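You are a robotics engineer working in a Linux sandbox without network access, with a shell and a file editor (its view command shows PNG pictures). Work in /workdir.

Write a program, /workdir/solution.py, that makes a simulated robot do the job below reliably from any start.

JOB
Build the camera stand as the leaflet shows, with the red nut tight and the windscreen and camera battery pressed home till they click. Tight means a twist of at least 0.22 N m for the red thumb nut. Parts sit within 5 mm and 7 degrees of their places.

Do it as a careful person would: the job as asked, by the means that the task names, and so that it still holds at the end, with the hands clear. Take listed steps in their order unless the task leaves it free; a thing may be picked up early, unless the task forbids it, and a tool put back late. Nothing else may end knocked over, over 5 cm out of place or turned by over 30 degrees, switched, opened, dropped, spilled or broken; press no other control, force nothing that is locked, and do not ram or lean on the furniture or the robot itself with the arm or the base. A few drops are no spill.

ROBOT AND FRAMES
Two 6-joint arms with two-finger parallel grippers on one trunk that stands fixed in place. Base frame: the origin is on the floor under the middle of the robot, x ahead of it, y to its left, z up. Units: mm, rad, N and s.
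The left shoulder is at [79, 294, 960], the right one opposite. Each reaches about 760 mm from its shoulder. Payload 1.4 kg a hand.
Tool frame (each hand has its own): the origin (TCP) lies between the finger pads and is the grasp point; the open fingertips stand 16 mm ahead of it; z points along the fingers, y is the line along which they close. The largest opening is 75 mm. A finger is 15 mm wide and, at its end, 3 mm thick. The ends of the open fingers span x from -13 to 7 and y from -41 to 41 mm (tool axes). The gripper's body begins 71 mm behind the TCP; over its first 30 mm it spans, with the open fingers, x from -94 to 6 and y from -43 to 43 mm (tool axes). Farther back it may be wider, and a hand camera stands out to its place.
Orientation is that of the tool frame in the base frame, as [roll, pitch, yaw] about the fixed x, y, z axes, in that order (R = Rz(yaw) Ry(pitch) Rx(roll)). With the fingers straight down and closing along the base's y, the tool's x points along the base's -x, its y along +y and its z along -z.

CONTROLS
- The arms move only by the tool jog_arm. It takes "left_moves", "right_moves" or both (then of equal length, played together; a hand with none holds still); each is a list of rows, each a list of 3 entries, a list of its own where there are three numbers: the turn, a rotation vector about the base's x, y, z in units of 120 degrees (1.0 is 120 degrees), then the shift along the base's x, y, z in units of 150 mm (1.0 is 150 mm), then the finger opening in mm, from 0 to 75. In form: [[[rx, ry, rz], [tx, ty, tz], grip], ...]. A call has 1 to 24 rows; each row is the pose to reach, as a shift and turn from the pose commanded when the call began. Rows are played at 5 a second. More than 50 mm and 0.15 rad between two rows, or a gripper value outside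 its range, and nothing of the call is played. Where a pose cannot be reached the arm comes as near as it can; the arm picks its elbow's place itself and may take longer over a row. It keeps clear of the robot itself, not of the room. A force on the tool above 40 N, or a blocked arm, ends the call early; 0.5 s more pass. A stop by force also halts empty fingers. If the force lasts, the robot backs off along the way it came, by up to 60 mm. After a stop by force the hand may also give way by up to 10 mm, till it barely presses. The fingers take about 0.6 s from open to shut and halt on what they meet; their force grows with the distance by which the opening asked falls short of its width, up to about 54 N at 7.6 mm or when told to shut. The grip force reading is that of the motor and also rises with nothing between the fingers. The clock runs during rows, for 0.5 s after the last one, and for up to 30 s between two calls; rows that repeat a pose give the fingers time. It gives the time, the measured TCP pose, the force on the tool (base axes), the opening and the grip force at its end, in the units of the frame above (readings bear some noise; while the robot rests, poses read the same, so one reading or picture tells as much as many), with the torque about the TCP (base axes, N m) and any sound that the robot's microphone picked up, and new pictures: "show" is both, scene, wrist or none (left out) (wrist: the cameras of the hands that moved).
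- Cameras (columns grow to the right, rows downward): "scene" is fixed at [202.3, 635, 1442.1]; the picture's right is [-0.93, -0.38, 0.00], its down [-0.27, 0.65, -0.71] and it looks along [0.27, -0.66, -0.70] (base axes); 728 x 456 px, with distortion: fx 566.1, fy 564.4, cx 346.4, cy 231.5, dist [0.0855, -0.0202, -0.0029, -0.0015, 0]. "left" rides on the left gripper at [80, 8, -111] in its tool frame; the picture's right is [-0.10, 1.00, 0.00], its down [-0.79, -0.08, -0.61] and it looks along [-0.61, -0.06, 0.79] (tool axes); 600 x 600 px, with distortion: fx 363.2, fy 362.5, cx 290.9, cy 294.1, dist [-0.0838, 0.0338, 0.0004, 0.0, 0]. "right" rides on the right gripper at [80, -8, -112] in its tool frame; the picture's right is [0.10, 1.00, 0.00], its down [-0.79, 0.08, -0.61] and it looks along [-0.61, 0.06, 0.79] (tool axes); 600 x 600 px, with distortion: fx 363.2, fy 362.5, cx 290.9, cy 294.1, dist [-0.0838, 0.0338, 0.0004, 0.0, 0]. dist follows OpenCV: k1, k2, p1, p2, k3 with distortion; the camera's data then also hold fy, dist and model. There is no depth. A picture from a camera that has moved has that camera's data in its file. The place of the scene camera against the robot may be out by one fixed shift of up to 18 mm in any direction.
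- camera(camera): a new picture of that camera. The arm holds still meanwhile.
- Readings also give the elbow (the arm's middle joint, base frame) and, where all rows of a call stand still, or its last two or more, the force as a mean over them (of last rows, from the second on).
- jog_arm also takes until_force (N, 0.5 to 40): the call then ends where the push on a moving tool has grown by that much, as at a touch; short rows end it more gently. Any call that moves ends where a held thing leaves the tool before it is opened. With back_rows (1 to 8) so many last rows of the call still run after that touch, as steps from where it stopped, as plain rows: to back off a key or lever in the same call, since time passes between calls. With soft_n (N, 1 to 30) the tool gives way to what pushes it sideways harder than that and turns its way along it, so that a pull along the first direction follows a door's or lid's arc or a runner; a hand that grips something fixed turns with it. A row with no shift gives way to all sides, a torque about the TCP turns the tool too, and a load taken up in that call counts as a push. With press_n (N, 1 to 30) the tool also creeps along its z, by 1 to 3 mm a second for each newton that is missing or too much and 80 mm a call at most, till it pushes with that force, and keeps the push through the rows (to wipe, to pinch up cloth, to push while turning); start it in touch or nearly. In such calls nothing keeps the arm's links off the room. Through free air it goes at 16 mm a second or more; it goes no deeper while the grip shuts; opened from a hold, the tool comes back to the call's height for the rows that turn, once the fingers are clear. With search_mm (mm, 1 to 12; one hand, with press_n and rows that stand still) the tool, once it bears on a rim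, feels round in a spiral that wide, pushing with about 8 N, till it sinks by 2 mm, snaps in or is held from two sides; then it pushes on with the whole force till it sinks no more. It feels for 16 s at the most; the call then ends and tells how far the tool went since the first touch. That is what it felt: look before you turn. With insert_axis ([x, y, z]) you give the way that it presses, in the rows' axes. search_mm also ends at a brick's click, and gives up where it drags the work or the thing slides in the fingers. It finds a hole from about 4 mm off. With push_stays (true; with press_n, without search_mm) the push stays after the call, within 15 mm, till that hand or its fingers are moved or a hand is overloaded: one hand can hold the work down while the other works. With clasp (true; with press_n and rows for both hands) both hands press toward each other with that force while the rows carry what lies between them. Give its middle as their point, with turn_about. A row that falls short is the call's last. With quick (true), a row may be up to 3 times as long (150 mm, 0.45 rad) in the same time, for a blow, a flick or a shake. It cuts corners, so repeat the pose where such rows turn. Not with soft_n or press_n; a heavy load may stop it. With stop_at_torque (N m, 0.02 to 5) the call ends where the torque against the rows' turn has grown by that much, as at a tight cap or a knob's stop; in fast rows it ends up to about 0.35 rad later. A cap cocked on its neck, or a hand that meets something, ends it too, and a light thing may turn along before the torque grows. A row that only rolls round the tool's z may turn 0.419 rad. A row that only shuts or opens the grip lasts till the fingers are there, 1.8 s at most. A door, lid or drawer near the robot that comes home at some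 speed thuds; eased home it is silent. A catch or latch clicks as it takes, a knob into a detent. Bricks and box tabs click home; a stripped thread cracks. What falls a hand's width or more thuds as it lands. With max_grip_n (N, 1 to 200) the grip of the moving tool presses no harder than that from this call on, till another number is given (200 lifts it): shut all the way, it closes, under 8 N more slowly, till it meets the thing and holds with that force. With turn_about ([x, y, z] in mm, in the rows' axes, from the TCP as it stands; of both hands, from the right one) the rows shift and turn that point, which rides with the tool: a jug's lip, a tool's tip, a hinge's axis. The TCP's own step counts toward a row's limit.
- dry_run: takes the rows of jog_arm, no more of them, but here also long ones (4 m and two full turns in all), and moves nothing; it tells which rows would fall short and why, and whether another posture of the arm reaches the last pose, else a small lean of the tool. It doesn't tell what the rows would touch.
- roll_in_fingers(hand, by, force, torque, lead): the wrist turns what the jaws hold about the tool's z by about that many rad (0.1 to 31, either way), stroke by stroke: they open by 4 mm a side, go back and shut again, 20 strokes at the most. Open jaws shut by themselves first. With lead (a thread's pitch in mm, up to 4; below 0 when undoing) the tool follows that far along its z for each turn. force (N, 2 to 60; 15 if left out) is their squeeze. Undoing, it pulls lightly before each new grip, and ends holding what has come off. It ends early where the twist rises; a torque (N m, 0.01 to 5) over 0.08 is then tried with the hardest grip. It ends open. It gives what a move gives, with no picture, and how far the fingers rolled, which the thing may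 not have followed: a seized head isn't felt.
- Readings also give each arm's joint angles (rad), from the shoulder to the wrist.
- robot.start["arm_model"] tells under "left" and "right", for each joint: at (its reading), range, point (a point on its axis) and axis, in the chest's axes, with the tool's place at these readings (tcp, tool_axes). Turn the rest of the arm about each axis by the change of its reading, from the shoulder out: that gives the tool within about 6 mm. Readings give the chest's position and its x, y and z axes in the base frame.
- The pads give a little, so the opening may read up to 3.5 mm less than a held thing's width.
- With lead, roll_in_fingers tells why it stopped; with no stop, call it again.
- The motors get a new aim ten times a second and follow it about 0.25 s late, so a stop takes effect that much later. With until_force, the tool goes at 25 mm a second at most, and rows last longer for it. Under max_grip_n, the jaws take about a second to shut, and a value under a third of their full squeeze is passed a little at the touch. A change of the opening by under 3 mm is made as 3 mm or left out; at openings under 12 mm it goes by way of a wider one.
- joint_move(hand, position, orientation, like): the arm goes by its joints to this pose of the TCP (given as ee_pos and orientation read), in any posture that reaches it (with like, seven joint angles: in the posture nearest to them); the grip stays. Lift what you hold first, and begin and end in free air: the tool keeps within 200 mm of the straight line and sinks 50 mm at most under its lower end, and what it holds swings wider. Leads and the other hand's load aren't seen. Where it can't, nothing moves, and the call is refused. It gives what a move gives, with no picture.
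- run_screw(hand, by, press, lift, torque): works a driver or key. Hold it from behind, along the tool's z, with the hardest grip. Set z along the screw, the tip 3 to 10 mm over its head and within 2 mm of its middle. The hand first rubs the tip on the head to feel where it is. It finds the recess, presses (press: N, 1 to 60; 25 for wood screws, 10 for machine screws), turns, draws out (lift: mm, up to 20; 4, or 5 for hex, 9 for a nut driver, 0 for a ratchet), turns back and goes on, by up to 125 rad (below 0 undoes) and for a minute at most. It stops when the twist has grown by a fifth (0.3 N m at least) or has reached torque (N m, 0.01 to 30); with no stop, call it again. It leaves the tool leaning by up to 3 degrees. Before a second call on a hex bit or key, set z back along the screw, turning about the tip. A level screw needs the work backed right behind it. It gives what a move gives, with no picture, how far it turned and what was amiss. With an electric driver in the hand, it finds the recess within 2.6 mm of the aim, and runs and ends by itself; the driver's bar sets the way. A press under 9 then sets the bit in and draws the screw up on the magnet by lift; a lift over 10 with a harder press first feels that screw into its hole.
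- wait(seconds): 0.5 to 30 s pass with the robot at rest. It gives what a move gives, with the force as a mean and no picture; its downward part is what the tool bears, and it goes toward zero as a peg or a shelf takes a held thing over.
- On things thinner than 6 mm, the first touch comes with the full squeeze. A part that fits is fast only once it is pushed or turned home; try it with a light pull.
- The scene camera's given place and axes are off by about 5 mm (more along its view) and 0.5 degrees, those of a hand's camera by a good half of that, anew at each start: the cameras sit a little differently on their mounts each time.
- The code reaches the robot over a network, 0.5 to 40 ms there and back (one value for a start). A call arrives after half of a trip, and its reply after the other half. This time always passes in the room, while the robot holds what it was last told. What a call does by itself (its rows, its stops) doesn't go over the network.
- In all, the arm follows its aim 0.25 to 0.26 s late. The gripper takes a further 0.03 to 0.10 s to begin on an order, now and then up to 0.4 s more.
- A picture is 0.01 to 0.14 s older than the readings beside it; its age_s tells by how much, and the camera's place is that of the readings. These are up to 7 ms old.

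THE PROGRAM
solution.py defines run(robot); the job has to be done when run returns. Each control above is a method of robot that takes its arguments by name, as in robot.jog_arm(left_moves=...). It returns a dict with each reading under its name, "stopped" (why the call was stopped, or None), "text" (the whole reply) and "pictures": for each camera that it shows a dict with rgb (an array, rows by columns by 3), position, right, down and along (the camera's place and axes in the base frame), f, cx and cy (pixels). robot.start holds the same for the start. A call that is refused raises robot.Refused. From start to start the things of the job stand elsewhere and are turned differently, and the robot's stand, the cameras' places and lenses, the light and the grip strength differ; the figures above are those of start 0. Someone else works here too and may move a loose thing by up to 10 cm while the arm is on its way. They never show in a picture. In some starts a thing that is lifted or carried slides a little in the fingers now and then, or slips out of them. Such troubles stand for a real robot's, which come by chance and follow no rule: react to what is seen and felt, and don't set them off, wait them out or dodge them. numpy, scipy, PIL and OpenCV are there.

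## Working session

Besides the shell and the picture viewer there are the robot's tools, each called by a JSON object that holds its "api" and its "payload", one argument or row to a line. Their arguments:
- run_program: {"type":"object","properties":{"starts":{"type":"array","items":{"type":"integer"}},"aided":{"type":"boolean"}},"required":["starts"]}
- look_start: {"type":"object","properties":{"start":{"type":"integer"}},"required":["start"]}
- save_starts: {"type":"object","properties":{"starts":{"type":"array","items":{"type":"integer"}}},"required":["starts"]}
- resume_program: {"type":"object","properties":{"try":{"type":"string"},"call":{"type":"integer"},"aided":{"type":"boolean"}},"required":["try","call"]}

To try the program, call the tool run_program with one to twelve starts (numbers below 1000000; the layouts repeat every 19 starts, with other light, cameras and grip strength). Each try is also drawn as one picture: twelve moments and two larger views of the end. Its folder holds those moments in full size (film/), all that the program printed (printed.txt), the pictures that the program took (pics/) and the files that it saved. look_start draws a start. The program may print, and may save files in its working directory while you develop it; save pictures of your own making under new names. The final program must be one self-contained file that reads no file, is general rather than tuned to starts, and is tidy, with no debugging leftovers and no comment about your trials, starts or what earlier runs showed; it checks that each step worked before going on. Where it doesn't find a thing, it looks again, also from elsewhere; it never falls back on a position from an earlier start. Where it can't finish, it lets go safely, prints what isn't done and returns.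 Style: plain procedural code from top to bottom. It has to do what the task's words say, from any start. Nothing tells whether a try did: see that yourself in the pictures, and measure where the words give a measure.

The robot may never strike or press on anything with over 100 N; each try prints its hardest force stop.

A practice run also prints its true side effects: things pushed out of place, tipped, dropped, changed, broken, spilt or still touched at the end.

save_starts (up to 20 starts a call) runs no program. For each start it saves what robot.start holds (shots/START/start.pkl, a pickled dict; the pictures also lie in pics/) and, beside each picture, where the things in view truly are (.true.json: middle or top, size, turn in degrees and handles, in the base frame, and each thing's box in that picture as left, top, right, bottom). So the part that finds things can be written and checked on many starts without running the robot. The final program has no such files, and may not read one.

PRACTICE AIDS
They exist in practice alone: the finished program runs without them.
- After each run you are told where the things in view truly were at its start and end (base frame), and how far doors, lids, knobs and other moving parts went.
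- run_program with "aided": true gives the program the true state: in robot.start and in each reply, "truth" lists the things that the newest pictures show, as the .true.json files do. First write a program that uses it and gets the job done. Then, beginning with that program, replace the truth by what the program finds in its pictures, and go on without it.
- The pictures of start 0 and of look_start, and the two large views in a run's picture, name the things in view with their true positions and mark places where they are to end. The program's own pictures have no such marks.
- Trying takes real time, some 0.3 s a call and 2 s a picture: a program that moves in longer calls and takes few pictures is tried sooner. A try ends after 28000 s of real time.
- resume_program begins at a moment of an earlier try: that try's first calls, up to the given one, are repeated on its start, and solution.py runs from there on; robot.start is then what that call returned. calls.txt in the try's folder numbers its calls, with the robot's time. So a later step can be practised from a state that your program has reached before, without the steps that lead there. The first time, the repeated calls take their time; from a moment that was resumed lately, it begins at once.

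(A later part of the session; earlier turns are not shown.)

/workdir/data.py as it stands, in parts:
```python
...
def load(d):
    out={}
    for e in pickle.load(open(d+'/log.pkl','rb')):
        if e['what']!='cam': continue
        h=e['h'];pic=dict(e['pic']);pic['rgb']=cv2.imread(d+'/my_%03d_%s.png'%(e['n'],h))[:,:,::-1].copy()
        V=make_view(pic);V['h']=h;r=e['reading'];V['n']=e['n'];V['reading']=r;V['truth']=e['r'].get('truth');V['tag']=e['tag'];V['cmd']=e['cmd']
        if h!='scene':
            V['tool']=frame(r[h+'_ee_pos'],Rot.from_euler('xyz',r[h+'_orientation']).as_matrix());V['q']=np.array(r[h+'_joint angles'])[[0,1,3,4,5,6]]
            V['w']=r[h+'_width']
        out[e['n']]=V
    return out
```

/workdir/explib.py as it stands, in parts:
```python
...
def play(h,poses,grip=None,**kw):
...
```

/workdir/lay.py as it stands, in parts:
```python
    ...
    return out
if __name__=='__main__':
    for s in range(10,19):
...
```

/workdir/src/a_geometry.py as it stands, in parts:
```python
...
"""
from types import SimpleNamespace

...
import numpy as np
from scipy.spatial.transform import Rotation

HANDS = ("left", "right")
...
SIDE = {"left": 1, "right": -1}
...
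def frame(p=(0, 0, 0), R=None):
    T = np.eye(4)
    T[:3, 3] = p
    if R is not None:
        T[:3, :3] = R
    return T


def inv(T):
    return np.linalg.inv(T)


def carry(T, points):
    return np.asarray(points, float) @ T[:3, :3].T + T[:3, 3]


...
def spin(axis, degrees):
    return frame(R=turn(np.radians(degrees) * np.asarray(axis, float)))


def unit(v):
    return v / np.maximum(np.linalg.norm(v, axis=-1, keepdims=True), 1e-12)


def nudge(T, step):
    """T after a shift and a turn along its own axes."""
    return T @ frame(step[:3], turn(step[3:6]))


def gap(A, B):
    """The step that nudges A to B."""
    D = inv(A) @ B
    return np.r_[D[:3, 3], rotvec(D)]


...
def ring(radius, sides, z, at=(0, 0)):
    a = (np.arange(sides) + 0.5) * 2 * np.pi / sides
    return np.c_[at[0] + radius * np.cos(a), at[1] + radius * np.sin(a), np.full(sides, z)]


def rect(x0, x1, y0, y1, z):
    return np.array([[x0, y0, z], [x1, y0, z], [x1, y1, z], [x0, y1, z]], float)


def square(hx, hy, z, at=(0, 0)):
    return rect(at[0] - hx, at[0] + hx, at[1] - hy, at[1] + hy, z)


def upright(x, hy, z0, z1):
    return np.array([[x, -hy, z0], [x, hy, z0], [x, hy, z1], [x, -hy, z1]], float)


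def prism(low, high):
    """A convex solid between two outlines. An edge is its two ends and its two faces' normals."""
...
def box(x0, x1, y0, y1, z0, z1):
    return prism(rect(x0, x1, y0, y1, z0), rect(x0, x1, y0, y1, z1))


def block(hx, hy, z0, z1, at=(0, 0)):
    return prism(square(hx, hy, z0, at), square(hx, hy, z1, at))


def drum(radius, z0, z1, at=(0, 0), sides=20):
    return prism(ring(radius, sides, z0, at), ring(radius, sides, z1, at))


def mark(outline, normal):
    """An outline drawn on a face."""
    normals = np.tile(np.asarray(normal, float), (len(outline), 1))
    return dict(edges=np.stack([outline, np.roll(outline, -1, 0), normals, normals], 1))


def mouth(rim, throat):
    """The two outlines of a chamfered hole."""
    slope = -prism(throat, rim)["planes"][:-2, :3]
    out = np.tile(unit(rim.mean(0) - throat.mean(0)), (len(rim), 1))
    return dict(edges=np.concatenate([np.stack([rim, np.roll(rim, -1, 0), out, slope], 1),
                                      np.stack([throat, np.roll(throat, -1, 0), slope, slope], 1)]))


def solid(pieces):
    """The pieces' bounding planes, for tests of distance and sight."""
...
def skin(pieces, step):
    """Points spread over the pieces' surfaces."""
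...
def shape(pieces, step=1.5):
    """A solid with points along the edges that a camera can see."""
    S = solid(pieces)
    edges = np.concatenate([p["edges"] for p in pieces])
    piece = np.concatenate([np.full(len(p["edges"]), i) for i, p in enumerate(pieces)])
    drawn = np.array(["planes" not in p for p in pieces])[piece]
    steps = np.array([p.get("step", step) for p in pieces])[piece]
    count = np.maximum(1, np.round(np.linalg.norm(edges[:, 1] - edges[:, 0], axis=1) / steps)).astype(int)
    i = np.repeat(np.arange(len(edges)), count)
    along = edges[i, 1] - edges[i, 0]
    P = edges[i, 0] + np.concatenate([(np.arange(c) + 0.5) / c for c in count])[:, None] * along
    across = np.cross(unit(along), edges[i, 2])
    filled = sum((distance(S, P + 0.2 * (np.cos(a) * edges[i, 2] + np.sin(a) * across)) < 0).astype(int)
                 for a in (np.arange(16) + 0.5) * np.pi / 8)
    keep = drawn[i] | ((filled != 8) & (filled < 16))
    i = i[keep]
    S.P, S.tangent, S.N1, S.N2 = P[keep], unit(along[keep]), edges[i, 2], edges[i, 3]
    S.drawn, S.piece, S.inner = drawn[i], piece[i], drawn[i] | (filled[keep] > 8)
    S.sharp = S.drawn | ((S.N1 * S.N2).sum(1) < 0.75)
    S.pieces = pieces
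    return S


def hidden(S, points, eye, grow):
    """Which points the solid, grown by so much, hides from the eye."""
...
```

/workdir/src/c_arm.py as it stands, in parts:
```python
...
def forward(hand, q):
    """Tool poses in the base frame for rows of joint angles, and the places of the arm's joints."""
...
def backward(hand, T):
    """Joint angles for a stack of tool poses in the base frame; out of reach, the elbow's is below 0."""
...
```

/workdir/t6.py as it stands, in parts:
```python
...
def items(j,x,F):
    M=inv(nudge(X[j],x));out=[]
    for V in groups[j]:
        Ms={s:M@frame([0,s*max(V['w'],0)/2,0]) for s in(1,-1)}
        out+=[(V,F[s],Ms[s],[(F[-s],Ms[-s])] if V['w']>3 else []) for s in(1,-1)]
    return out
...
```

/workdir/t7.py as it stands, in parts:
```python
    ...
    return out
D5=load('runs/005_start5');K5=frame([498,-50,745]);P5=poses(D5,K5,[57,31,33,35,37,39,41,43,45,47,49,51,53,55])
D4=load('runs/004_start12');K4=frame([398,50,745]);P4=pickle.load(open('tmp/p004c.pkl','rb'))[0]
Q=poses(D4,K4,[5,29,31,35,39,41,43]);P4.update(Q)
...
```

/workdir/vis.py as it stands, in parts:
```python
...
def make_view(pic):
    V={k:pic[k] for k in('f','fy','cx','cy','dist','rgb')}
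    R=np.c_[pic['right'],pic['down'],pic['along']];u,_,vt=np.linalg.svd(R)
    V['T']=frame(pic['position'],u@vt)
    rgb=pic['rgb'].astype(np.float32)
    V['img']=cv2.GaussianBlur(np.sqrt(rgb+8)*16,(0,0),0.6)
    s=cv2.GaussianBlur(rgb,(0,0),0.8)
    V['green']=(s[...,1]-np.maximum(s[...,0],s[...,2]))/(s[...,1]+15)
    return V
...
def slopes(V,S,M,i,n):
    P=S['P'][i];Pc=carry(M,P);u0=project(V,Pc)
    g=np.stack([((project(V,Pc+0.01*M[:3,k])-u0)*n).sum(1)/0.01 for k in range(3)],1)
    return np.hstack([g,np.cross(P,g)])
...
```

View /workdir/tmp/m.png

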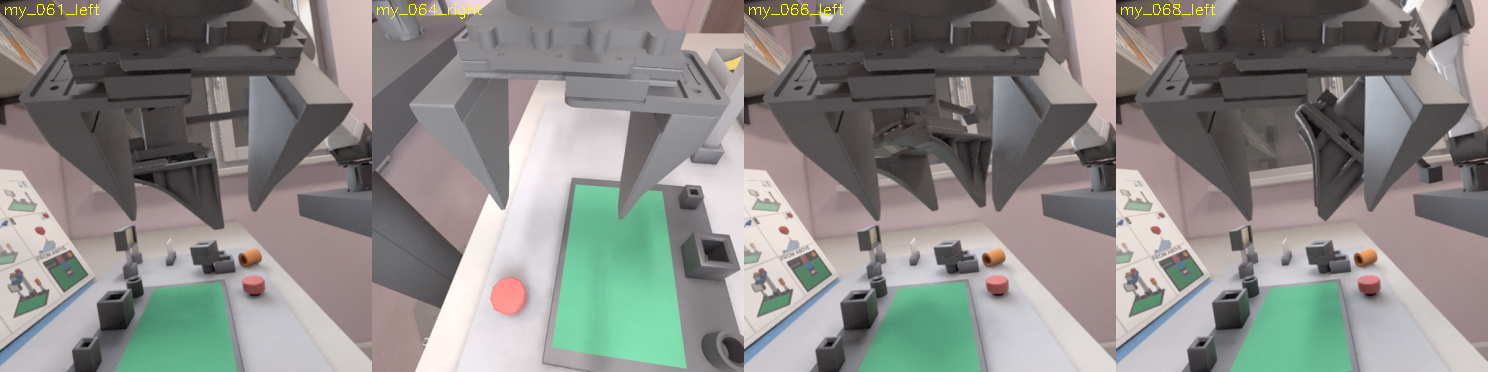

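```bash
cd /workdir; cat > src/b_models.py <<'E'


# ---------------------------------------------------------------- the gripper

def finger(side):
    """A finger of the shut gripper: its tip, its middle and its root."""
    cuts = [rect(x0, x1, side * y0, side * y1, z) for z, x0, x1, y0, y1 in (
        (15.7, -6.3, 5.6, 0.2, 2.9), (-11.6, -29.1, 6.1, 0.6, 7.5), (-50.3, -48.6, 6.4, 4.4, 23.2))]
    return [prism(cuts[1], cuts[0]), prism(cuts[2], cuts[1]), box(-94, 7, side * 2, side * 28, -71, -52)]


def moved(pieces, T):
    return [prism(carry(T, p["low"]), carry(T, p["high"])) for p in pieces]


def limb(a, b, radius):
    z = unit(b - a)
    x = unit(np.cross(z, [0.3, 0.5, 0.8]))
    return moved([drum(radius, -radius / 2, np.linalg.norm(b - a) + radius / 2, sides=8)],
                 frame(a, np.c_[x, np.cross(z, x), z]))[0]


FINGERS = {side: finger(side) for side in (1, -1)}
PALM = [box(-94, 7, -48, 48, -104, -62), drum(42, -166, -104, (-44, 0), 10), box(0, 75, -14, 14, -140, -120),
        *moved([block(17, 24, -27, 3)], frame((80, 0, -111)) @ spin(Y, -37.7))]
FINGER_SKIN = {side: np.vstack([skin(f[:1], 3.5), skin(f[1:2], 6), skin(f[2:], 12)]) for side, f in FINGERS.items()}
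PALM_SKIN = skin(PALM, 14)
WIDEST = 75.0


def gripper(opening):
    return solid(PALM + [p for side, f in FINGERS.items() for p in moved(f, frame(side * opening / 2 * Y))])


def gripper_skin(opening):
    return np.vstack([PALM_SKIN] + [points + side * opening / 2 * Y for side, points in FINGER_SKIN.items()])


# ---------------------------------------------------------------- the kit and what stands round it

def painted(piece, colour, step=1.5):
    return dict(piece, colour=colour, step=step)


def socket(half, bore, z0, z1, at):
    return [painted(block(half, half, z0, z1, at), "dark"),
            mouth(square(bore + 2, bore + 2, z1, at), square(bore, bore, z1 - 2, at))]


PLATE_TOP, TABLE_TOP = 7.0, -5.0
LAMP_SOCKET, POST_SOCKET, MIC_SOCKET = (62.3, 76.1), (62.3, 0), (62.3, -76.2)
BOARD, PLATE, GREEN = (-160, 180, -310, 310), (-85, 85, -105, 105), (-78.2, 34.7, -92.4, 92.4)
KIT = shape([
    painted(mark(rect(*GREEN, PLATE_TOP), Z), "green", 3),
    painted(box(*BOARD, TABLE_TOP, 0), None, 8),
    painted(box(*PLATE, 0, PLATE_TOP), "dark", 4),
    *socket(8.8, 4.2, PLATE_TOP, 33.3, LAMP_SOCKET),
    *socket(16.8, 10.3, PLATE_TOP, 43.3, POST_SOCKET),
    painted(drum(12.95, PLATE_TOP, 33.4, MIC_SOCKET), "dark"),
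    mouth(ring(10.2, 20, 33.4, MIC_SOCKET), ring(8.1, 20, 31.3, MIC_SOCKET)),
    painted(block(17.8, 17.8, 0, 25.5, (105, 175)), "dark", 2.5),
    painted(block(11.9, 11.9, 0, 25.6, (105, -180)), "dark", 2.5),
    painted(drum(13.9, 0, 25, (120, -270)), "dark", 2.5),
    painted(block(7.9, 31.9, 0, 15.8, (30, -255)), "dark", 2.5),
    painted(block(19, 19, 0, 22.6, (-90, -165)), "dark", 2.5),
    painted(block(9.5, 16.5, 0, 10, (-90, -250)), "dark", 2.5)])
FIXTURES = [solid([p]) for p in KIT.pieces[3:] if "planes" in p]
LEAFLET = solid([prism(rect(193, 420, -260, 260, TABLE_TOP), rect(385, 420, -260, 260, 268))])
TRAY = solid([box(185, 400, 225, 530, TABLE_TOP, 45)])


def within(area, points, grow=0.0):
    x, y = points[..., 0], points[..., 1]
    return (x > area[0] - grow) & (x < area[1] + grow) & (y > area[2] - grow) & (y < area[3] + grow)


def ground(points, grow=0.0):
    """Height of the plate, the board or the table under the points."""
    return np.where(within(PLATE, points, grow), PLATE_TOP, np.where(within(BOARD, points, grow), 0, TABLE_TOP))


# ---------------------------------------------------------------- the parts, each as it stands in the stand

def lamp_pieces():
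    head = [box(-2.5, 11.5, -31, 31, 62, 104), box(-11.5, -2.5, -31, 31, 62, 65)]
    for s in (1, -1):
        head += [box(-11.5, -2.5, s * 28, s * 31, 65, 103), box(-11.5, -8.5, s * 24, s * 28, 65, 103)]
    return [painted(p, "dark") for p in head] + [
        painted(block(4, 4, 0, 62), "silver"), painted(mark(upright(-2.5, 26, 68, 101), -X), "light")]


def arm_pieces():
    pieces = [box(-54, 16, -16, 16, 0, 14.8), block(26, 26, 0, 14.8, (-80, 0))]
    for a, b in ((1, 1), (1, -1), (-1, 1), (-1, -1)):
        pieces += [box(-80 + a * 20.4, -80 + a * 23.2, b * 13.5, b * 23.2, 14.8, 21),
                   box(-80 + a * 13.5, -80 + a * 20.4, b * 20.4, b * 23.2, 14.8, 21)]
    holes = [mark(outline, normal) for z, normal in ((14.8, Z), (0, -Z))
             for outline in (square(6.1, 6.1, z), ring(13.4, 24, z, (-80, 0)))]
    return [painted(p, "blue") for p in pieces] + holes


def part(pieces, colour, turns, rests, grips, **more):
    """A part looks the same after each of its turns, and can lie with any of its rests' sides down.

    A grip is a point between the fingertips, the axis along which they close, the width there and a cost.
    """
    S = shape(pieces)
    S.colour, S.turns, S.grips, S.skin = colour, turns, grips, skin(pieces, 4)
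    S.rests = [lying(S, down) for down in rests]
    S.round, S.squeeze, S.holder = len(turns) > 8, 200, None
    S.__dict__.update(more)
    return S


def lying(S, down):
    """The pose of a part that lies with this side down and its middle over the origin."""
    down = unit(np.asarray(down, float))
    T = frame(R=Rotation.align_vectors([-Z], [down])[0].as_matrix())
    return frame(-carry(T, S.middle) * [1, 1, 0] - carry(T, S.corners)[:, 2].min() * Z) @ T


def about_z(count):
    return [spin(Z, 360 * k / count) for k in range(count)]


def flat_turns(height):
    over = frame(height * Z) @ spin(X, 180)
    return about_z(2) + [T @ over for T in about_z(2)]


PARTS = {
    "lamp": part(
        lamp_pieces(), "dark", about_z(1), (X, -X, Y, -Y, Z),
        [((0, 0, 83), Y, 62, 0), ((0, 0, 94), Y, 62, 0.3), ((0, 22, 83), X, 23, 1), ((0, -22, 83), X, 23, 1),
         ((4.5, 0, 92), X, 14, 0.6), ((2, 19, 83), Z, 42, 0.8), ((2, -19, 83), Z, 42, 0.8),
         ((0, 0, 45), Y, 8, 0.6), ((0, 0, 45), X, 8, 0.6), ((0, 0, 22), Y, 8, 1.2), ((0, 0, 22), X, 8, 1.2)],
        holder=(105, -180, 0, 26), base="kit", seat=frame((*LAMP_SOCKET, PLATE_TOP)), depth=26.3),
    "diffuser": part(
        [painted(block(1.5, 27.5, 0, 51), "white")], "white", flat_turns(51), (X,),
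        [((0, y, z), X, 3, 0.3 + abs(y) / 60) for y in (-17, 0, 17) for z in (42, 9)]
        + [((0, 0, z), Y, 55, 0.5) for z in (44, 25.5, 7)],
        holder=(30, -255, 0, 16), base="lamp", seat=frame((-5.5, 0, 65)), depth=39, squeeze=20),
    "microphone": part(
        [painted(drum(8, 0, 88), "silver")], "silver", about_z(24), (X,),
        [((0, 0, z), Y, 16, cost) for z, cost in ((58, 0), (74, 0.3), (35, 0.3), (14, 0.8))],
        holder=(120, -270, 0, 25), base="kit", seat=frame((*MIC_SOCKET, PLATE_TOP)), depth=26.4),
    "windscreen": part(
        [painted(drum(15, 0, 38, sides=24), "orange"), mouth(ring(10.4, 24, 0), ring(8, 24, 2.4))],
        "orange", about_z(24), (X, Z, -Z),
        [((0, 0, 22), Y, 30, 0), ((0, 0, 30), Y, 30, 0.5), ((0, 0, 9), Y, 30, 0.8), ((-5, 0, 19), Z, 38, 1.2)],
        base="microphone", seat=frame((0, 0, 58)), depth=30, squeeze=15),
    "post": part(
        [painted(p, "silver") for p in (block(10, 10, 0, 160), block(6, 6, 160, 174), drum(2.6, 174, 188, sides=12))],
        "silver", about_z(4), (X,),
        [((0, 0, z), Y, 20, cost) for z, cost in ((95, 0), (120, 0.2), (145, 0.5), (70, 0.2), (35, 0.8))],
        holder=(105, 175, 0, 26), base="kit", seat=frame((*POST_SOCKET, PLATE_TOP)), depth=36.3),
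    "arm": part(
        arm_pieces(), "blue", about_z(1), (-Z, Z, (-0.1, 1, 0), (-0.1, -1, 0)),
        [((x, 0, 9), Y, 32, cost) for x, cost in ((-15, 0), (-33, 0.2), (3, 0.3))]
        + [((-80, 0, 9), Y, 52, 1.2), ((-25, 0, 7.4), Z, 14.8, 1)],
        base="post", seat=frame((0, 0, 160)), depth=28),
    "nut": part(
        [painted(drum(17, 8, 22, sides=10), "red"), painted(drum(9, 0, 8, sides=16), "red")],
        "red", about_z(10), (-Z, Z, X),
        [((0, 0, 15), X, 32.3, 0), ((0, 0, 13), Z, 22, 1)],
        base="post", seat=frame((0, 0, 174.8)), depth=13.2),
    "camera": part(
        [painted(block(20, 20, 22, 58), "dark"), painted(drum(11, 0, 22), "dark"),
         mouth(square(7.4, 14.4, 58), square(5.9, 12.9, 56.5)), painted(mark(upright(-20, 16.3, 30, 54), -X), "light")],
        "dark", about_z(1), (-Z, Z, X, -X, Y, -Y),
        [((0, 0, 40), Y, 40, 0), ((0, 0, 40), X, 40, 0.1), ((0, 0, 48), Y, 40, 0.4), ((0, 0, 48), X, 40, 0.5),
         ((0, 0, 10), Y, 22, 1), ((0, 0, 10), X, 22, 1)],
        holder=(-90, -165, 2, 23), base="arm", seat=frame((-80, 0, -7.2)), depth=22),
    "battery": part(
        [painted(block(5.5, 12.5, 0, 33), "yellow")], "yellow", flat_turns(33), (X, Y, Z),
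        [((x, 0, z), Y, 25, 0.2 * abs(x) / 4 + (z > 25) * 0.3) for x in (-4, 0, 4) for z in (22, 27)]
        + [((4, 0, 16.5), Z, 33, 0.6), ((0, 0, 24), X, 11, 0.2)],
        base="camera", seat=frame((0, 0, 35)), depth=23),
}
E
cat > src/d_vision.py <<'E'


# ---------------------------------------------------------------- pictures

def view(picture, hand):
    rgb = picture["rgb"].astype(np.float32)
    u, _, v = np.linalg.svd(np.c_[picture["right"], picture["down"], picture["along"]])
    return SimpleNamespace(
        hand=hand, given=frame(picture["position"], u @ v), rgb=cv2.GaussianBlur(rgb, (0, 0), 0.8),
        tone=cv2.GaussianBlur(16 * np.sqrt(rgb + 8), (0, 0), 0.6), dist=np.array(picture["dist"], float),
        lens=np.array([[picture["f"], 0, picture["cx"]], [0, picture["fy"], picture["cy"]], [0, 0, 1]]),
        blockers=[], maps={})


def project(V, points):
    """Pixels of points given in the camera's frame."""
    x, y = (points[..., k] / np.maximum(points[..., 2], 1) for k in (0, 1))
    r = np.minimum(x * x + y * y, 2.5)
    k1, k2, p1, p2 = V.dist[:4]
    scale = 1 + k1 * r + k2 * r * r
    return np.stack([V.lens[0, 0] * (x * scale + 2 * p1 * x * y + p2 * (r + 2 * x * x)) + V.lens[0, 2],
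                     V.lens[1, 1] * (y * scale + p1 * (r + 2 * y * y) + 2 * p2 * x * y) + V.lens[1, 2]], -1)


def lens_pose(V):
    return V.tool @ V.mount


def pixels(V, points):
    return project(V, carry(inv(lens_pose(V)), points))


def on_level(V, places, height):
    """Where the rays through these pixels meet a level plane."""
    T = lens_pose(V)
    xy = cv2.undistortPoints(np.asarray(places, float).reshape(-1, 1, 2), V.lens, V.dist).reshape(-1, 2)
    rays = np.c_[xy, np.ones(len(xy))] @ T[:3, :3].T
    return T[:3, 3] + rays * ((height - T[2, 3]) / np.minimum(rays[:, 2], -1e-3))[:, None]


def sample(image, places):
    flat = places.reshape(-1, 2).astype(np.float32)
    padded = np.vstack([flat, np.zeros((1024 - len(flat) % 1024, 2), np.float32)]).reshape(-1, 1024, 2)
    values = cv2.remap(image, padded, None, cv2.INTER_LINEAR, borderMode=cv2.BORDER_REPLICATE)
    return values.reshape((-1,) + image.shape[2:])[:len(flat)].reshape(places.shape[:-1] + image.shape[2:])


def in_sight(V, points, blockers):
    """Which points lie in the picture with none of the blockers, each a solid, a pose and a growth, in the way."""
    T = lens_pose(V)
    seen = carry(inv(T), points)
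    places = project(V, seen)
    clear = (seen[:, 2] > 25) & (places > 3).all(1) & (places < np.array(V.rgb.shape[1::-1]) - 4).all(1)
    rays = unit(points - T[:3, 3])
    for S, pose, grow in blockers:
        middle = carry(pose, S.middle) - T[:3, 3]
        near = clear & (middle @ middle - np.maximum(rays @ middle, 0) ** 2 < (S.radius + grow + 1) ** 2)
        if near.any():
            back = inv(pose)
            clear[near] = ~hidden(S, carry(back, points[near]), carry(back, T[:3, 3]), grow)
    return clear


def edges_in_sight(V, S, pose, blockers):
    eye = carry(inv(pose), lens_pose(V)[:3, 3])
    toward = unit(eye - S.P)
    a, b = (toward * S.N1).sum(1), (toward * S.N2).sum(1)
    i = np.flatnonzero((((a > 0) != (b > 0)) & ~S.drawn) | (S.sharp & (a > 0.05) & (b > 0.05)))
    lifted = S.P[i] + np.where(S.sunk[i, None], 7, 0) * toward[i]
    return i[in_sight(V, carry(pose, lifted), [(S, pose, -0.25)] + blockers)]


# ---------------------------------------------------------------- fitting edges

def body(S, pose, hand=None, spread=None, pivot=None):
    """A shape at a pose in the kit frame, or in a hand's tool frame.

    With a spread it may be fitted: by about so many mm and degrees along and about the pivot's axes.
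    """
    return SimpleNamespace(shape=S, pose=pose, hand=hand, spread=spread,
                           pivot=frame(carry(pose, S.middle)) if pivot is None else pivot)


def find_edges(V, points, tangents, reach):
    """For model edge points in the camera's frame, the picture's strongest edges across them."""
    places = project(V, points)
    along = unit(project(V, points + 0.5 * tangents) - places)
    across = np.c_[-along[:, 1], along[:, 0]]
    steps = np.arange(-reach - 2, reach + 3.0)
    lines = places[:, None] + steps[:, None] * across[:, None]
    profile = sum(sample(V.tone, lines + k * along[:, None]) for k in (-1.5, 0, 1.5)) / 3
    slope = np.sqrt(((profile[:, 2:] - profile[:, :-2]) ** 2).mean(-1)) / 2
    a, b, c = slope[:, :-2], slope[:, 1:-1], slope[:, 2:]
    offsets = steps[2:-2] + np.clip(0.5 * (a - c) / np.minimum(a - 2 * b + c, -1e-6), -0.5, 0.5)
    pull = np.stack([((project(V, points + 0.01 * e) - places) * across).sum(1) / 0.01 for e in np.eye(3)], 1)
    return offsets, np.where((b > a) & (b >= c) & (b > 1.5), np.minimum(b, 12), 0), pull


def settle(views, bodies, sigmas, others=()):
    """Moves the views' hands and the free bodies till the bodies' edges lie on those in the pictures.

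    Each body is told how many of its edge points were in sight, how many were met, and how far it went.
    """
    free = [b for b in bodies if b.spread is not None]
    slot = {id(item): slice(6 * k, 6 * k + 6) for k, item in enumerate(list(views) + free)}
    prior = block_diag(*[inv(V.doubt) for V in views],
                       *[np.diag(np.r_[b.spread[:3], np.radians(b.spread[3:])] ** -2.0) for b in free])
    x, first = np.zeros(len(prior)), {id(V): V.tool for V in views} | {id(b): b.pose for b in free}
    holder = {V.hand: V for V in views}

    def parent(b):
        return holder[b.hand].tool if b.hand else np.eye(4)

    for turn_number, sigma in enumerate(sigmas):
        if turn_number % 3 == 0:
            sights = [(V, b, edges_in_sight(V, b.shape, parent(b) @ b.pose, V.blockers + [
                (o.shape, parent(o) @ o.pose, 0.0 if o.shape is KIT else 0.7)
                for o in [*bodies, *others] if o is not b])) for V in views for b in bodies]
        H, g = prior.copy(), -prior @ x
        for b in bodies:
            b.seen = b.met = 0
        for V, b, i in sights:
            if len(i) < 3:
                continue
            to_lens = inv(lens_pose(V)) @ parent(b)
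            points = carry(to_lens @ b.pose, b.shape.P[i])
            offsets, peaks, pull = find_edges(V, points, b.shape.tangent[i] @ (to_lens @ b.pose)[:3, :3].T,
                                              int(2.5 * sigma) + 1)
            votes = peaks * np.exp(-offsets ** 2 / (2 * sigma ** 2))
            best = np.arange(len(i)), votes.argmax(1)
            weight = votes[best] / (votes.sum(1) + 1.5)
            b.seen += len(i)
            b.met += np.count_nonzero((np.abs(offsets[best]) < 1.2) & (weight > 0.25))
            J = np.zeros((len(i), len(x)))
            for item, F, sign in ((V, inv(V.mount), -1), (holder.get(b.hand), to_lens, 1), (b, to_lens @ b.pivot, 1)):
                if id(item) in slot:
                    local = pull @ F[:3, :3]
                    J[:, slot[id(item)]] += sign * np.c_[local, np.cross(carry(inv(F), points), local)]
            weighted = J.T * (0.2 * weight / sigma ** 2)
            H, g = H + weighted @ J, g + weighted @ offsets[best]
        x = x + np.linalg.solve(H, g)
        for V in views:
            V.tool = nudge(first[id(V)], x[slot[id(V)]])
        for b in free:
            b.pose = nudge(b.pivot, x[slot[id(b)]]) @ inv(b.pivot) @ first[id(b)]
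    doubt = inv(H)
    for item in [*views, *free]:
        item.went, item.left = x[slot[id(item)]], doubt[slot[id(item)], slot[id(item)]]
    for b in bodies:
        b.share = b.met / max(b.seen, 1)
E
python - <<'E'
import re
s=open('src/a_geometry.py').read()
s=s.replace("from scipy.spatial.transform import Rotation\n","from scipy.linalg import block_diag\nfrom scipy.spatial.transform import Rotation\n")
s=s.replace("""    return dict(edges=np.concatenate([np.stack([rim, np.roll(rim, -1, 0), out, slope], 1),
                                      np.stack([throat, np.roll(throat, -1, 0), slope, slope], 1)]))""","""    return dict(sunk=True, edges=np.concatenate([np.stack([rim, np.roll(rim, -1, 0), out, out], 1),
                                                 np.stack([throat, np.roll(throat, -1, 0), out, slope], 1)]))""")
s=s.replace("""    S.drawn, S.piece, S.inner = drawn[i], piece[i], drawn[i] | (filled[keep] > 8)
""","""    S.drawn, S.piece = drawn[i], piece[i]
    S.sunk = np.array(["sunk" in p for p in pieces])[S.piece]
""")
open('src/a_geometry.py','w').write(s)
E
cat src/*.py > lib.py; time python -c "
from lib import *
print(len(KIT.P),len(PALM_SKIN),len(FINGER_SKIN[1]))
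for n,S in PARTS.items(): print(n,len(S.P),len(S.skin),len(S.planes),[np.round(r[:3,3],1) for r in S.rests][:2])
"
```

```text
3204 641 758
lamp 972 1201 42 [array([-52. ,   0. ,  11.5]), array([52. ,  0. , 11.5])]
diffuser 292 478 6 [array([-25.5,   0. ,   1.5])]
microphone 1260 522 22 [array([-44. ,   0. ,   7.9])]
windscreen 816 362 26 [array([-19. ,   0. ,  14.9]), array([-0.,  0., 38.])]
post 764 1020 26 [array([-94.,   0.,  10.])]
arm 1012 1832 60 [array([45.,  0.,  0.]), array([-45.,   0.,  21.])]
nut 374 409 30 [array([0., 0., 0.]), array([-0.,  0., 22.])]
camera 876 987 28 [array([0., 0., 0.]), array([-0.,  0., 58.])]
battery 184 254 6 [array([-16.5,   0. ,   5.5]), array([  0. , -16.5,  12.5])]
real	0m0.646s
user	0m0.760s
sys	0m0.076s
```

```bash
cd /workdir; cat > src/e_hands.py <<'E'


# ---------------------------------------------------------------- where the hands truly are

# An arm's errors: offsets of its joints, their sag, the kit's place against the arm, and the joints' play.
OFFSETS, SAG, STAND, PLAY = slice(0, 6), slice(6, 12), slice(12, 18), slice(18, 24)
ERROR_SIZES = np.r_[np.radians([1, 1.2, 1.2, 2.5, 2.5, 2.5]), np.radians([0.01, 0.4, 0.4, 0.6, 0.4, 0.3]),
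                    12, 12, 7, np.radians([0.3, 0.3, 2]), np.radians([0.15, 0.08, 0.08, 0.15, 0.15, 0.15])]
PICTURE_ERROR = np.diag(np.r_[0.25, 0.25, 0.25, np.radians([0.05, 0.05, 0.05])] ** 2)


def new_hand(name, reading):
    hand = SimpleNamespace(name=name, errors=np.zeros(24), doubt=np.diag(ERROR_SIZES ** 2), kit=None, mount=None,
                           grip=WIDEST, load=None)
    take_reading(hand, reading)
    hand.aim, hand.q_seen = hand.read, hand.q
    return hand


def take_reading(hand, reading):
    hand.read = frame(reading[hand.name + "_ee_pos"],
                      Rotation.from_euler("xyz", reading[hand.name + "_orientation"]).as_matrix())
    hand.q = backward(hand.name, hand.read)[0]
    hand.width = max(reading[hand.name + "_width"], 0)
    hand.force = np.array(reading.get(hand.name + "_mean force", reading[hand.name + "_wrist_force"]))
    hand.torque = np.array(reading[hand.name + "_wrist_torque"])


def play_left(hand, q):
    """The share of the joints' play, as last seen, that still holds at these angles."""
    return np.exp(-np.abs(q - hand.q_seen) / 0.25)


def joint_errors(hand, q, errors):
    T, joints = forward(hand.name, q)
    lever = (T @ [-40, 0, -110, 1])[:, None, :3] - joints[:, [0, 0, 1, 2, 3, 3]]
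    left = np.cross(Z, unit(joints[:, 0] - [60, 300 * SIDE[hand.name], 960]))
    axes = np.stack([0 * left, left, left, left, np.cross(left, unit(joints[:, 3] - joints[:, 2])), T[:, :3, 2]], 1)
    moments = (np.cross(Z, lever) * axes).sum(2) / [1, 400, 300, 150, 100, 10]
    return errors[..., OFFSETS] + errors[..., SAG] * moments + errors[..., PLAY] * play_left(hand, q)


def kit_pose(hand):
    """The kit frame in the base frame, as this arm finds it."""
    return nudge(hand.kit, hand.errors[STAND])


def posture(hand):
    return hand.q + joint_errors(hand, hand.q, hand.errors)[0]


def tool_pose(hand):
    return inv(kit_pose(hand)) @ forward(hand.name, posture(hand))[0][0]


def postures_for(hand, poses):
    return backward(hand.name, kit_pose(hand) @ poses)


def readings_for(hand, q):
    """The poses that are read when the arm truly has these postures."""
    first = q - joint_errors(hand, q, hand.errors)
    return forward(hand.name, q - joint_errors(hand, first, hand.errors))[0]


def expect(hand, V):
    """Gives a new view the pose that the arm's known errors lead one to expect, and its doubt."""
    keep = np.ones(24)
    keep[PLAY] = play_left(hand, hand.q)
    hand.errors, hand.q_seen = hand.errors * keep, hand.q
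    hand.doubt = hand.doubt * np.outer(keep, keep) + np.diag((1 - keep ** 2) * ERROR_SIZES ** 2)
    trials = hand.errors + 1e-3 * np.diag(ERROR_SIZES)
    q = np.tile(hand.q, (24, 1))
    poses = forward(hand.name, q + joint_errors(hand, q, trials))[0]
    V.tool, V.mount = tool_pose(hand), hand.mount
    V.slopes = np.array([gap(V.tool, inv(nudge(hand.kit, e[STAND])) @ T) for e, T in zip(trials, poses)]).T
    V.slopes /= 1e-3 * ERROR_SIZES
    V.doubt = V.slopes @ hand.doubt @ V.slopes.T + PICTURE_ERROR


def learn(hand, V):
    """Takes what a fitted view shows into the arm's errors."""
    gain = hand.doubt @ V.slopes.T @ inv(V.doubt)
    hand.errors = hand.errors + gain @ V.went
    hand.doubt = hand.doubt - gain @ (V.doubt - V.left) @ gain.T
    V.doubt = V.left


def fit_mount(hand, V):
    """Finds where the camera sits on its hand from the outlines of the fingers."""
    V.tool, V.mount = np.eye(4), inv(hand.read) @ V.given
    V.doubt = np.diag([2.5] * 3 + [0.004] * 3) ** 2
    fingers = [body(shape(f[:2]), frame(side * hand.width / 2 * Y)) for side, f in FINGERS.items()]
    for b in fingers:
        b.shape.sharp[:] = False
        b.shape.N1[b.shape.P[:, 2] < -45] = b.shape.N2[b.shape.P[:, 2] < -45] = 0
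    V.tool, V.mount = V.mount, np.eye(4)
    best = None
    for shift in (0 * X, 3 * X, -3 * X, 3 * Y, -3 * Y):
        trial = copy(V)
        trial.tool = nudge(V.tool, np.r_[shift, 0, 0, 0])
        settle([trial], fingers, (5, 4, 3, 2, 1.5, 1, 1, 0.7, 0.7))
        share = np.mean([b.share for b in fingers])
        if best is None or share > best[0] + 0.03:
            best = share, trial.tool
    return best


def green_corners(V):
    """The middle and heading of the largest green patch, taken to lie at the plate's height."""
    r, g, b = V.rgb.transpose(2, 0, 1)
    count, labels, stats, _ = cv2.connectedComponentsWithStats(((g - np.maximum(r, b)) > 0.12 * (g + 15)).astype(np.uint8))
    if count < 2:
        return None
    patch = (labels == 1 + stats[1:, cv2.CC_STAT_AREA].argmax()).astype(np.uint8)
    outline = max(cv2.findContours(patch, cv2.RETR_EXTERNAL, cv2.CHAIN_APPROX_NONE)[0], key=len)
    return outline[:, 0].astype(float)
E
sed -i 's/^from types import SimpleNamespace/from copy import copy\nfrom types import SimpleNamespace/' src/a_geometry.py
cat src/*.py > lib.py
cat > k1.py <<'E'
from lib import *
import pickle,time
np.set_printoptions(precision=2,suppress=True,linewidth=200)
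def replay(d,K,verbose=True):
    log=pickle.load(open(d+'/log.pkl','rb'));H={};out={}
    for e in log:
        if e['what']!='cam' or e['h']=='scene': continue
        h=e['h'];pic=dict(e['pic']);pic['rgb']=cv2.imread(d+'/my_%03d_%s.png'%(e['n'],h))[:,:,::-1].copy()
        V=view(pic,h);V.n=e['n'];V.raw=pic['rgb']
        new=h not in H
        if new: H[h]=new_hand(h,e['reading']);H[h].kit=K
        hand=H[h];take_reading(hand,e['reading'])
        if new:
            sh,hand.mount=fit_mount(hand,V);print('mount',h,sh,hand.mount[:3,3]);hand.n=0
        expect(hand,V);V.blockers=[(gripper(hand.width),V.tool,3)]
        T0=V.tool;kit=body(KIT,np.eye(4));t=time.time()
        sd=np.sqrt(np.diag(V.doubt))
        def run(V,S,sig):
            g=gripper(hand.width);b=body(S,np.eye(4));settle([V],[b],sig,[body(g,np.eye(4),h)]);return b
        V.blockers=[]
        if hand.n==0:
            G=shape(KIT.pieces[:1]+KIT.pieces[2:3]);G.N1[G.piece>0]=G.N2[G.piece>0]=0;G.sharp[G.piece>0]=False
            W=copy(V);r,g,b=V.rgb.transpose(2,0,1);W.tone=(np.clip((g-np.maximum(r,b))/(g+15),0,.25)*200)[...,None].repeat(3,2)
            b=run(W,G,(25,20,15,10,6,4,2,1.5))
            if b.seen<100: print(V.n,'skip',b.seen);continue
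            learn(hand,W);expect(hand,V)
        kit=run(V,KIT,(5,4,3,2,1.5,1,1))
        hand.n+=1
        m=V.went@inv(V.doubt)@V.went
        if verbose: print(V.n,h,'seen',kit.seen,round(kit.share,2),'went',V.went[:3],np.degrees(V.went[3:]),'sd',sd[:3],'left',np.sqrt(np.diag(V.left))[:3],'m %.1f t %.2f'%(m,time.time()-t))
        learn(hand,V);V.q=hand.q;V.width=hand.width;out[V.n]=V
    for h in H: print(h,np.degrees(H[h].errors[:12]),H[h].errors[12:15])
    return out
if __name__=='__main__':
    replay('runs/004_start12',frame([398,50,745]))
E
python k1.py
```

```text
mount left 0.7821782178217822 [  78.43    7.37 -108.31]
3 skip 0
5 skip 0
7 skip 0
9 skip 0
11 skip 0
13 skip 0
15 skip 0
17 skip 0
19 skip 0
21 skip 0
23 skip 0
25 skip 0
27 skip 0
29 skip 0
31 skip 0
33 skip 0
35 skip 0
37 skip 0
39 skip 0
41 skip 0
43 skip 0
45 skip 0
mount right 0.7920792079207921 [  78.42  -11.48 -114.35]
48 skip 0
50 skip 0
52 skip 0
54 skip 0
56 skip 0
58 skip 0
60 skip 0
62 skip 0
64 skip 0
66 skip 0
68 skip 0
70 skip 0
72 skip 0
74 skip 0
76 skip 0
78 skip 0
80 skip 0
82 skip 0
84 skip 0
86 skip 0
88 skip 0
90 skip 0
92 skip 0
94 skip 0
96 skip 0
left [0. 0. 0. 0. 0. 0. 0. 0. 0. 0. 0. 0.] [0. 0. 0.]
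right [0. 0. 0. 0. 0. 0. 0. 0. 0. 0. 0. 0.] [0. 0. 0.]
```

```bash
cd /workdir; python - <<'E'
s=open('src/b_models.py').read()
s=s.replace('''def gripper(opening):
    return solid(PALM + [p for side, f in FINGERS.items() for p in moved(f, frame(side * opening / 2 * Y))])
''','''def gripper(opening, palm=PALM):
    return solid(palm + [p for side, f in FINGERS.items() for p in moved(f, frame(side * opening / 2 * Y))])
''')
s=s.replace("np.vstack([skin(f[:1], 3.5), skin(f[1:2], 6), skin(f[2:], 12)])","np.vstack([skin(f[:1], 5), skin(f[1:2], 10), skin(f[2:], 20)])").replace("skin(PALM, 14)","skin(PALM, 22)")
open('src/b_models.py','w').write(s)
E
sed -i 's/gripper(hand.width)/gripper(hand.width,PALM[:1])/g' k1.py; cat src/*.py > lib.py; python k1.py
```

```text
mount left 0.7821782178217822 [  78.43    7.37 -108.31]
3 left seen 931 0.92 went [ 9.82 -3.5  -6.27] [-1.32 -1.89 -0.42] sd [18.74 15.44 11.12] left [1.28 0.97 0.84] m 5.5 t 0.04
5 left seen 1467 0.88 went [ 3.25 -0.14  0.34] [0.03 0.23 0.2 ] sd [2.91 2.05 1.08] left [0.62 0.45 0.39] m 3.8 t 0.04
7 left seen 1705 0.86 went [-0.47 -1.01  0.02] [ 0.   -0.04  0.05] sd [1.22 1.57 0.76] left [0.42 0.42 0.31] m 0.7 t 0.04
9 left seen 1335 0.88 went [0.85 0.84 1.42] [-0.03  0.18 -0.24] sd [0.91 1.13 1.08] left [0.28 0.24 0.21] m 4.9 t 0.03
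11 left seen 1000 0.92 went [0.34 0.21 0.28] [-0.05  0.01  0.01] sd [1.   0.68 0.78] left [0.19 0.13 0.16] m 0.9 t 0.03
13 left seen 1108 0.9 went [ 0.97 -2.13 -0.09] [-0.   -0.02  0.32] sd [0.55 0.69 0.44] left [0.16 0.14 0.15] m 12.6 t 0.03
15 left seen 1023 0.91 went [0.33 0.83 0.45] [-0.1   0.06 -0.09] sd [0.91 0.85 0.65] left [0.17 0.14 0.18] m 1.7 t 0.03
17 left seen 865 0.9 went [ 0.2   0.92 -0.19] [-0.1   0.01 -0.19] sd [0.97 0.72 0.5 ] left [0.11 0.11 0.15] m 6.2 t 0.02
19 left seen 856 0.86 went [ 0.7  -0.93  0.64] [-0.11  0.19  0.17] sd [1.1  1.39 0.54] left [0.1  0.11 0.16] m 4.6 t 0.02
21 left seen 1327 0.91 went [-0.04 -0.02 -0.03] [ 0.03 -0.05 -0.02] sd [0.87 0.82 0.64] left [0.19 0.19 0.18] m 0.2 t 0.04
23 left seen 395 0.89 went [ 1.05  0.3  -0.19] [ 0.04  0.14 -0.08] sd [1.37 0.81 0.81] left [0.17 0.22 0.36] m 1.3 t 0.02
25 left seen 992 0.83 went [0.19 0.4  0.98] [ 0.11  0.01 -0.02] sd [1.36 0.4  0.72] left [0.13 0.22 0.36] m 4.7 t 0.03
27 left seen 736 0.92 went [-0.08 -0.16 -0.78] [-0.   -0.14  0.05] sd [0.95 0.69 0.62] left [0.23 0.24 0.32] m 2.5 t 0.03
29 left seen 126 0.83 went [-0.37  0.04 -0.59] [ 0.01 -0.12 -0.05] sd [0.79 1.12 0.82] left [0.36 0.27 0.43] m 0.8 t 0.01
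31 left seen 112 0.94 went [1.66 0.02 0.02] [-0.09  0.1   0.35] sd [0.88 0.79 0.63] left [0.26 0.36 0.4 ] m 4.6 t 0.01
33 left seen 328 0.89 went [0.61 0.48 0.26] [-0.04 -0.03 -0.42] sd [0.95 0.67 0.49] left [0.25 0.23 0.36] m 4.1 t 0.02
35 left seen 159 0.84 went [ 1.26 -1.26 -0.64] [0.15 0.2  0.2 ] sd [1.22 0.9  0.53] left [0.4  0.26 0.4 ] m 5.2 t 0.01
37 left seen 487 0.9 went [-0.26  1.2   0.39] [-0.23 -0.05 -0.14] sd [0.96 0.6  0.69] left [0.43 0.45 0.5 ] m 9.7 t 0.02
39 left seen 398 0.93 went [ 0.06 -0.97  0.1 ] [ 0.05 -0.01  0.08] sd [0.84 1.25 0.85] left [0.3  0.41 0.47] m 0.8 t 0.01
41 left seen 45 0.91 went [-0.23  0.06 -0.06] [-0.01 -0.05 -0.04] sd [1.16 0.53 0.74] left [0.31 0.52 0.69] m 0.2 t 0.01
43 left seen 0 0.0 went [0. 0. 0.] [0. 0. 0.] sd [1.36 0.55 0.57] left [1.36 0.55 0.57] m 0.0 t 0.00
45 left seen 502 0.89 went [-0.34 -0.2  -0.3 ] [-0.01 -0.14  0.02] sd [0.91 0.99 0.71] left [0.41 0.45 0.51] m 0.5 t 0.02
mount right 0.7920792079207921 [  78.42  -11.48 -114.35]
48 right seen 1550 0.85 went [ 3.   -5.14 -6.55] [-0.01 -0.14  0.05] sd [19.58 15.5  10.96] left [0.78 0.53 0.57] m 13.0 t 0.06
50 right seen 1430 0.84 went [-1.95 -2.3   1.02] [ 0.07  0.39 -0.24] sd [3.38 2.1  0.98] left [0.52 0.45 0.37] m 8.3 t 0.04
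52 right seen 1347 0.87 went [ 1.27 -1.49  2.12] [0.   0.38 0.16] sd [1.1  1.47 1.26] left [0.29 0.27 0.21] m 5.7 t 0.03
54 right seen 901 0.9 went [ 1.69 -0.49  1.93] [0.01 0.13 0.06] sd [0.95 0.72 1.1 ] left [0.18 0.14 0.16] m 5.8 t 0.03
56 right seen 1137 0.88 went [1.61 2.3  0.16] [-0.13  0.08 -0.33] sd [0.54 0.63 0.43] left [0.15 0.13 0.15] m 22.1 t 0.03
58 right seen 1095 0.88 went [ 0.76 -1.61  0.44] [0.26 0.11 0.27] sd [1.19 1.32 0.78] left [0.15 0.15 0.19] m 4.9 t 0.03
60 right seen 683 0.87 went [0.17 0.04 0.47] [0.05 0.05 0.06] sd [0.93 0.79 0.62] left [0.14 0.15 0.17] m 0.8 t 0.02
62 right seen 709 0.86 went [-0.87  1.1   0.02] [-0.07 -0.19 -0.14] sd [0.56 0.79 0.41] left [0.15 0.17 0.28] m 4.3 t 0.02
64 right seen 324 0.87 went [-0.02  0.25  0.1 ] [ 0.13 -0.06  0.02] sd [0.87 1.39 0.63] left [0.23 0.29 0.4 ] m 1.3 t 0.01
66 right seen 221 0.85 went [0.43 0.71 0.32] [-0.05  0.08  0.02] sd [1.55 0.44 0.91] left [0.26 0.24 0.48] m 3.2 t 0.01
68 right seen 851 0.8 went [-1.1  -1.2   0.01] [ 0.16 -0.16  0.2 ] sd [1.08 0.8  0.74] left [0.19 0.21 0.26] m 5.0 t 0.02
70 right seen 759 0.83 went [0.12 0.39 0.4 ] [-0.1   0.04  0.12] sd [0.75 0.67 0.54] left [0.17 0.18 0.23] m 1.4 t 0.03
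72 right seen 389 0.77 went [0.97 1.14 0.05] [ 0.03 -0.02 -0.33] sd [0.76 0.71 0.39] left [0.22 0.2  0.23] m 3.7 t 0.01
74 right seen 705 0.84 went [ 0.01 -0.83 -0.09] [-0.04  0.12  0.22] sd [1.02 0.93 0.69] left [0.17 0.17 0.24] m 2.2 t 0.03
76 right seen 453 0.79 went [ 0.42 -0.08 -0.55] [0.03 0.07 0.04] sd [1.03 0.75 0.57] left [0.18 0.14 0.25] m 1.4 t 0.02
78 right seen 307 0.77 went [-0.22  0.33 -0.64] [ 0.05  0.04 -0.09] sd [0.76 0.82 0.49] left [0.23 0.19 0.33] m 2.6 t 0.02
80 right seen 441 0.72 went [ 0.5  -0.02  0.18] [ 0.1   0.07 -0.21] sd [0.62 0.6  0.46] left [0.18 0.23 0.27] m 2.0 t 0.02
82 right seen 664 0.95 went [-0.18 -1.24 -0.03] [-0.02 -0.05  0.26] sd [0.9  0.92 0.67] left [0.18 0.18 0.31] m 2.3 t 0.02
84 right seen 249 0.91 went [ 0.81 -0.04 -0.55] [-0.02 -0.02  0.05] sd [0.71 0.64 0.52] left [0.23 0.19 0.35] m 3.3 t 0.01
86 right seen 619 0.9 went [0.78 0.8  0.6 ] [ 0.01  0.03 -0.37] sd [0.7  0.66 0.42] left [0.16 0.23 0.28] m 5.8 t 0.03
88 right seen 1049 0.87 went [ 1.92 -1.16 -0.43] [0.04 0.23 0.31] sd [1.24 0.76 0.58] left [0.15 0.17 0.29] m 7.6 t 0.03
90 right seen 1289 0.85 went [-0.01 -0.29 -0.52] [-0.01 -0.1  -0.04] sd [0.89 1.06 0.67] left [0.23 0.23 0.23] m 1.4 t 0.03
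92 right seen 46 0.96 went [-0.2   0.16 -0.09] [-0.01 -0.04 -0.06] sd [1.09 1.35 0.79] left [0.27 1.23 0.72] m 0.1 t 0.01
94 right seen 35 1.0 went [0.08 0.28 0.01] [-0.01  0.01 -0.07] sd [0.73 1.37 0.82] left [0.25 1.31 0.73] m 0.3 t 0.01
96 right seen 38 1.0 went [-0.16 -0.39  0.01] [ 0.02 -0.03  0.08] sd [0.87 1.32 0.81] left [0.31 1.26 0.8 ] m 0.4 t 0.01
left [ 0.52 -0.74  0.07 -2.32  2.29 -0.01 -0.    0.53  0.05  0.35  0.06  0.  ] [10.13  2.48 -0.08]
right [ 0.13 -0.33 -0.19  1.33 -0.86 -1.99  0.    0.47  0.26  0.39 -0.09  0.  ] [-8.3   3.15  1.54]
```

```bash
cd /workdir; cat > k2.py <<'E'
from k1 import *
import k1
for d,K in (('runs/004_start12',frame([398,50,745])),('runs/005_start5',frame([498,-50,745]))):
    out=replay(d,K,False)
    log=pickle.load(open(d+'/log.pkl','rb'))
    for h in HANDS:
        qs=[];rows=[];s=np.zeros(6);qp=None
        for e in log:
            if e['what']=='jog' and e['h']==h:
                hh=new_hand(h,e['r'])
                if qp is not None: s=np.clip(s+(hh.q-qp)/0.004,-1,1)
                qp=hh.q
            if e['what']=='cam' and e['h']==h and e['n'] in out:
                V=out[e['n']]
                if np.sqrt(np.diag(V.left))[:3].max()<0.7: rows.append((V,s.copy()))
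        if len(rows)<8: continue
        from scipy.optimize import least_squares
        hand=new_hand(h,log[-1]['r'] if 'left_ee_pos' in log[-1]['r'] else log[-1]['reading']);hand.q_seen=np.full(6,99.)
        for use in (0,1):
            def res(x,prior=True):
                e=np.r_[x[:18],np.zeros(6)];r=[]
                for V,s in rows:
                    T=inv(nudge(K,e[STAND]))@forward(h,V.q+joint_errors(hand,V.q,e)[0]+use*x[18:24]*s)[0][0]
                    g=gap(T,V.tool);r.append(np.r_[g[:3],np.degrees(g[3:])*5])
                return np.r_[np.ravel(r)/0.4,x[:18]/ERROR_SIZES[:18],x[18:]/0.005] if prior else np.array(r)
            x=least_squares(res,np.zeros(24),x_scale=np.r_[ERROR_SIZES[:18],[.003]*6]).x
            print(d,h,len(rows),use,res(x,False).std(0)/[1,1,1,5,5,5],'back',np.degrees(x[18:]),'sag',np.degrees(x[6:12]))
E
python k2.py | grep -v skip
```

```text
mount left 0.7821782178217822 [  78.43    7.37 -108.31]
mount right 0.7920792079207921 [  78.42  -11.48 -114.35]
left [ 0.52 -0.74  0.07 -2.32  2.29 -0.01 -0.    0.53  0.05  0.35  0.06  0.  ] [10.13  2.48 -0.08]
right [ 0.13 -0.33 -0.19  1.33 -0.86 -1.99  0.    0.47  0.26  0.39 -0.09  0.  ] [-8.3   3.15  1.54]
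runs/004_start12 left 20 0 [0.33 0.63 0.36 0.08 0.06 0.14] back [0. 0. 0. 0. 0. 0.] sag [-0.    0.67 -0.31  0.55  0.29  0.03]
runs/004_start12 left 20 1 [0.29 0.64 0.35 0.08 0.06 0.13] back [-0.02 -0.03  0.01  0.    0.01 -0.01] sag [-0.    0.68 -0.29  0.5   0.21  0.03]
runs/004_start12 right 21 0 [0.44 0.7  0.41 0.1  0.11 0.17] back [0. 0. 0. 0. 0. 0.] sag [-0.    0.61 -0.07  0.64 -0.36 -0.  ]
runs/004_start12 right 21 1 [0.35 0.62 0.34 0.09 0.11 0.1 ] back [-0.08 -0.02  0.01 -0.    0.   -0.08] sag [-0.    0.59 -0.02  0.57  0.01 -0.  ]
mount left 0.801980198019802 [  79.5     9.69 -108.76]
mount right 0.7970297029702971 [  82.36   -9.02 -111.28]
left [-0.12 -0.58 -0.17 -2.63 -1.45 -0.8   0.   -0.06 -0.02 -0.05  0.01 -0.  ] [12.23 -7.15  1.45]
right [-0.25 -0.36 -0.78  2.26 -1.98 -3.83  0.    0.55  0.35  0.36 -0.03  0.  ] [-7.61  2.42  2.94]
runs/005_start5 right 15 0 [0.65 0.7  0.77 0.1  0.15 0.12] back [0. 0. 0. 0. 0. 0.] sag [ 0.    0.58 -0.03  0.53 -0.2  -0.  ]
runs/005_start5 right 15 1 [0.59 0.56 0.67 0.08 0.12 0.09] back [-0.1  -0.05 -0.06 -0.07 -0.01 -0.02] sag [-0.    0.57  0.16  0.4   0.21  0.01]
```

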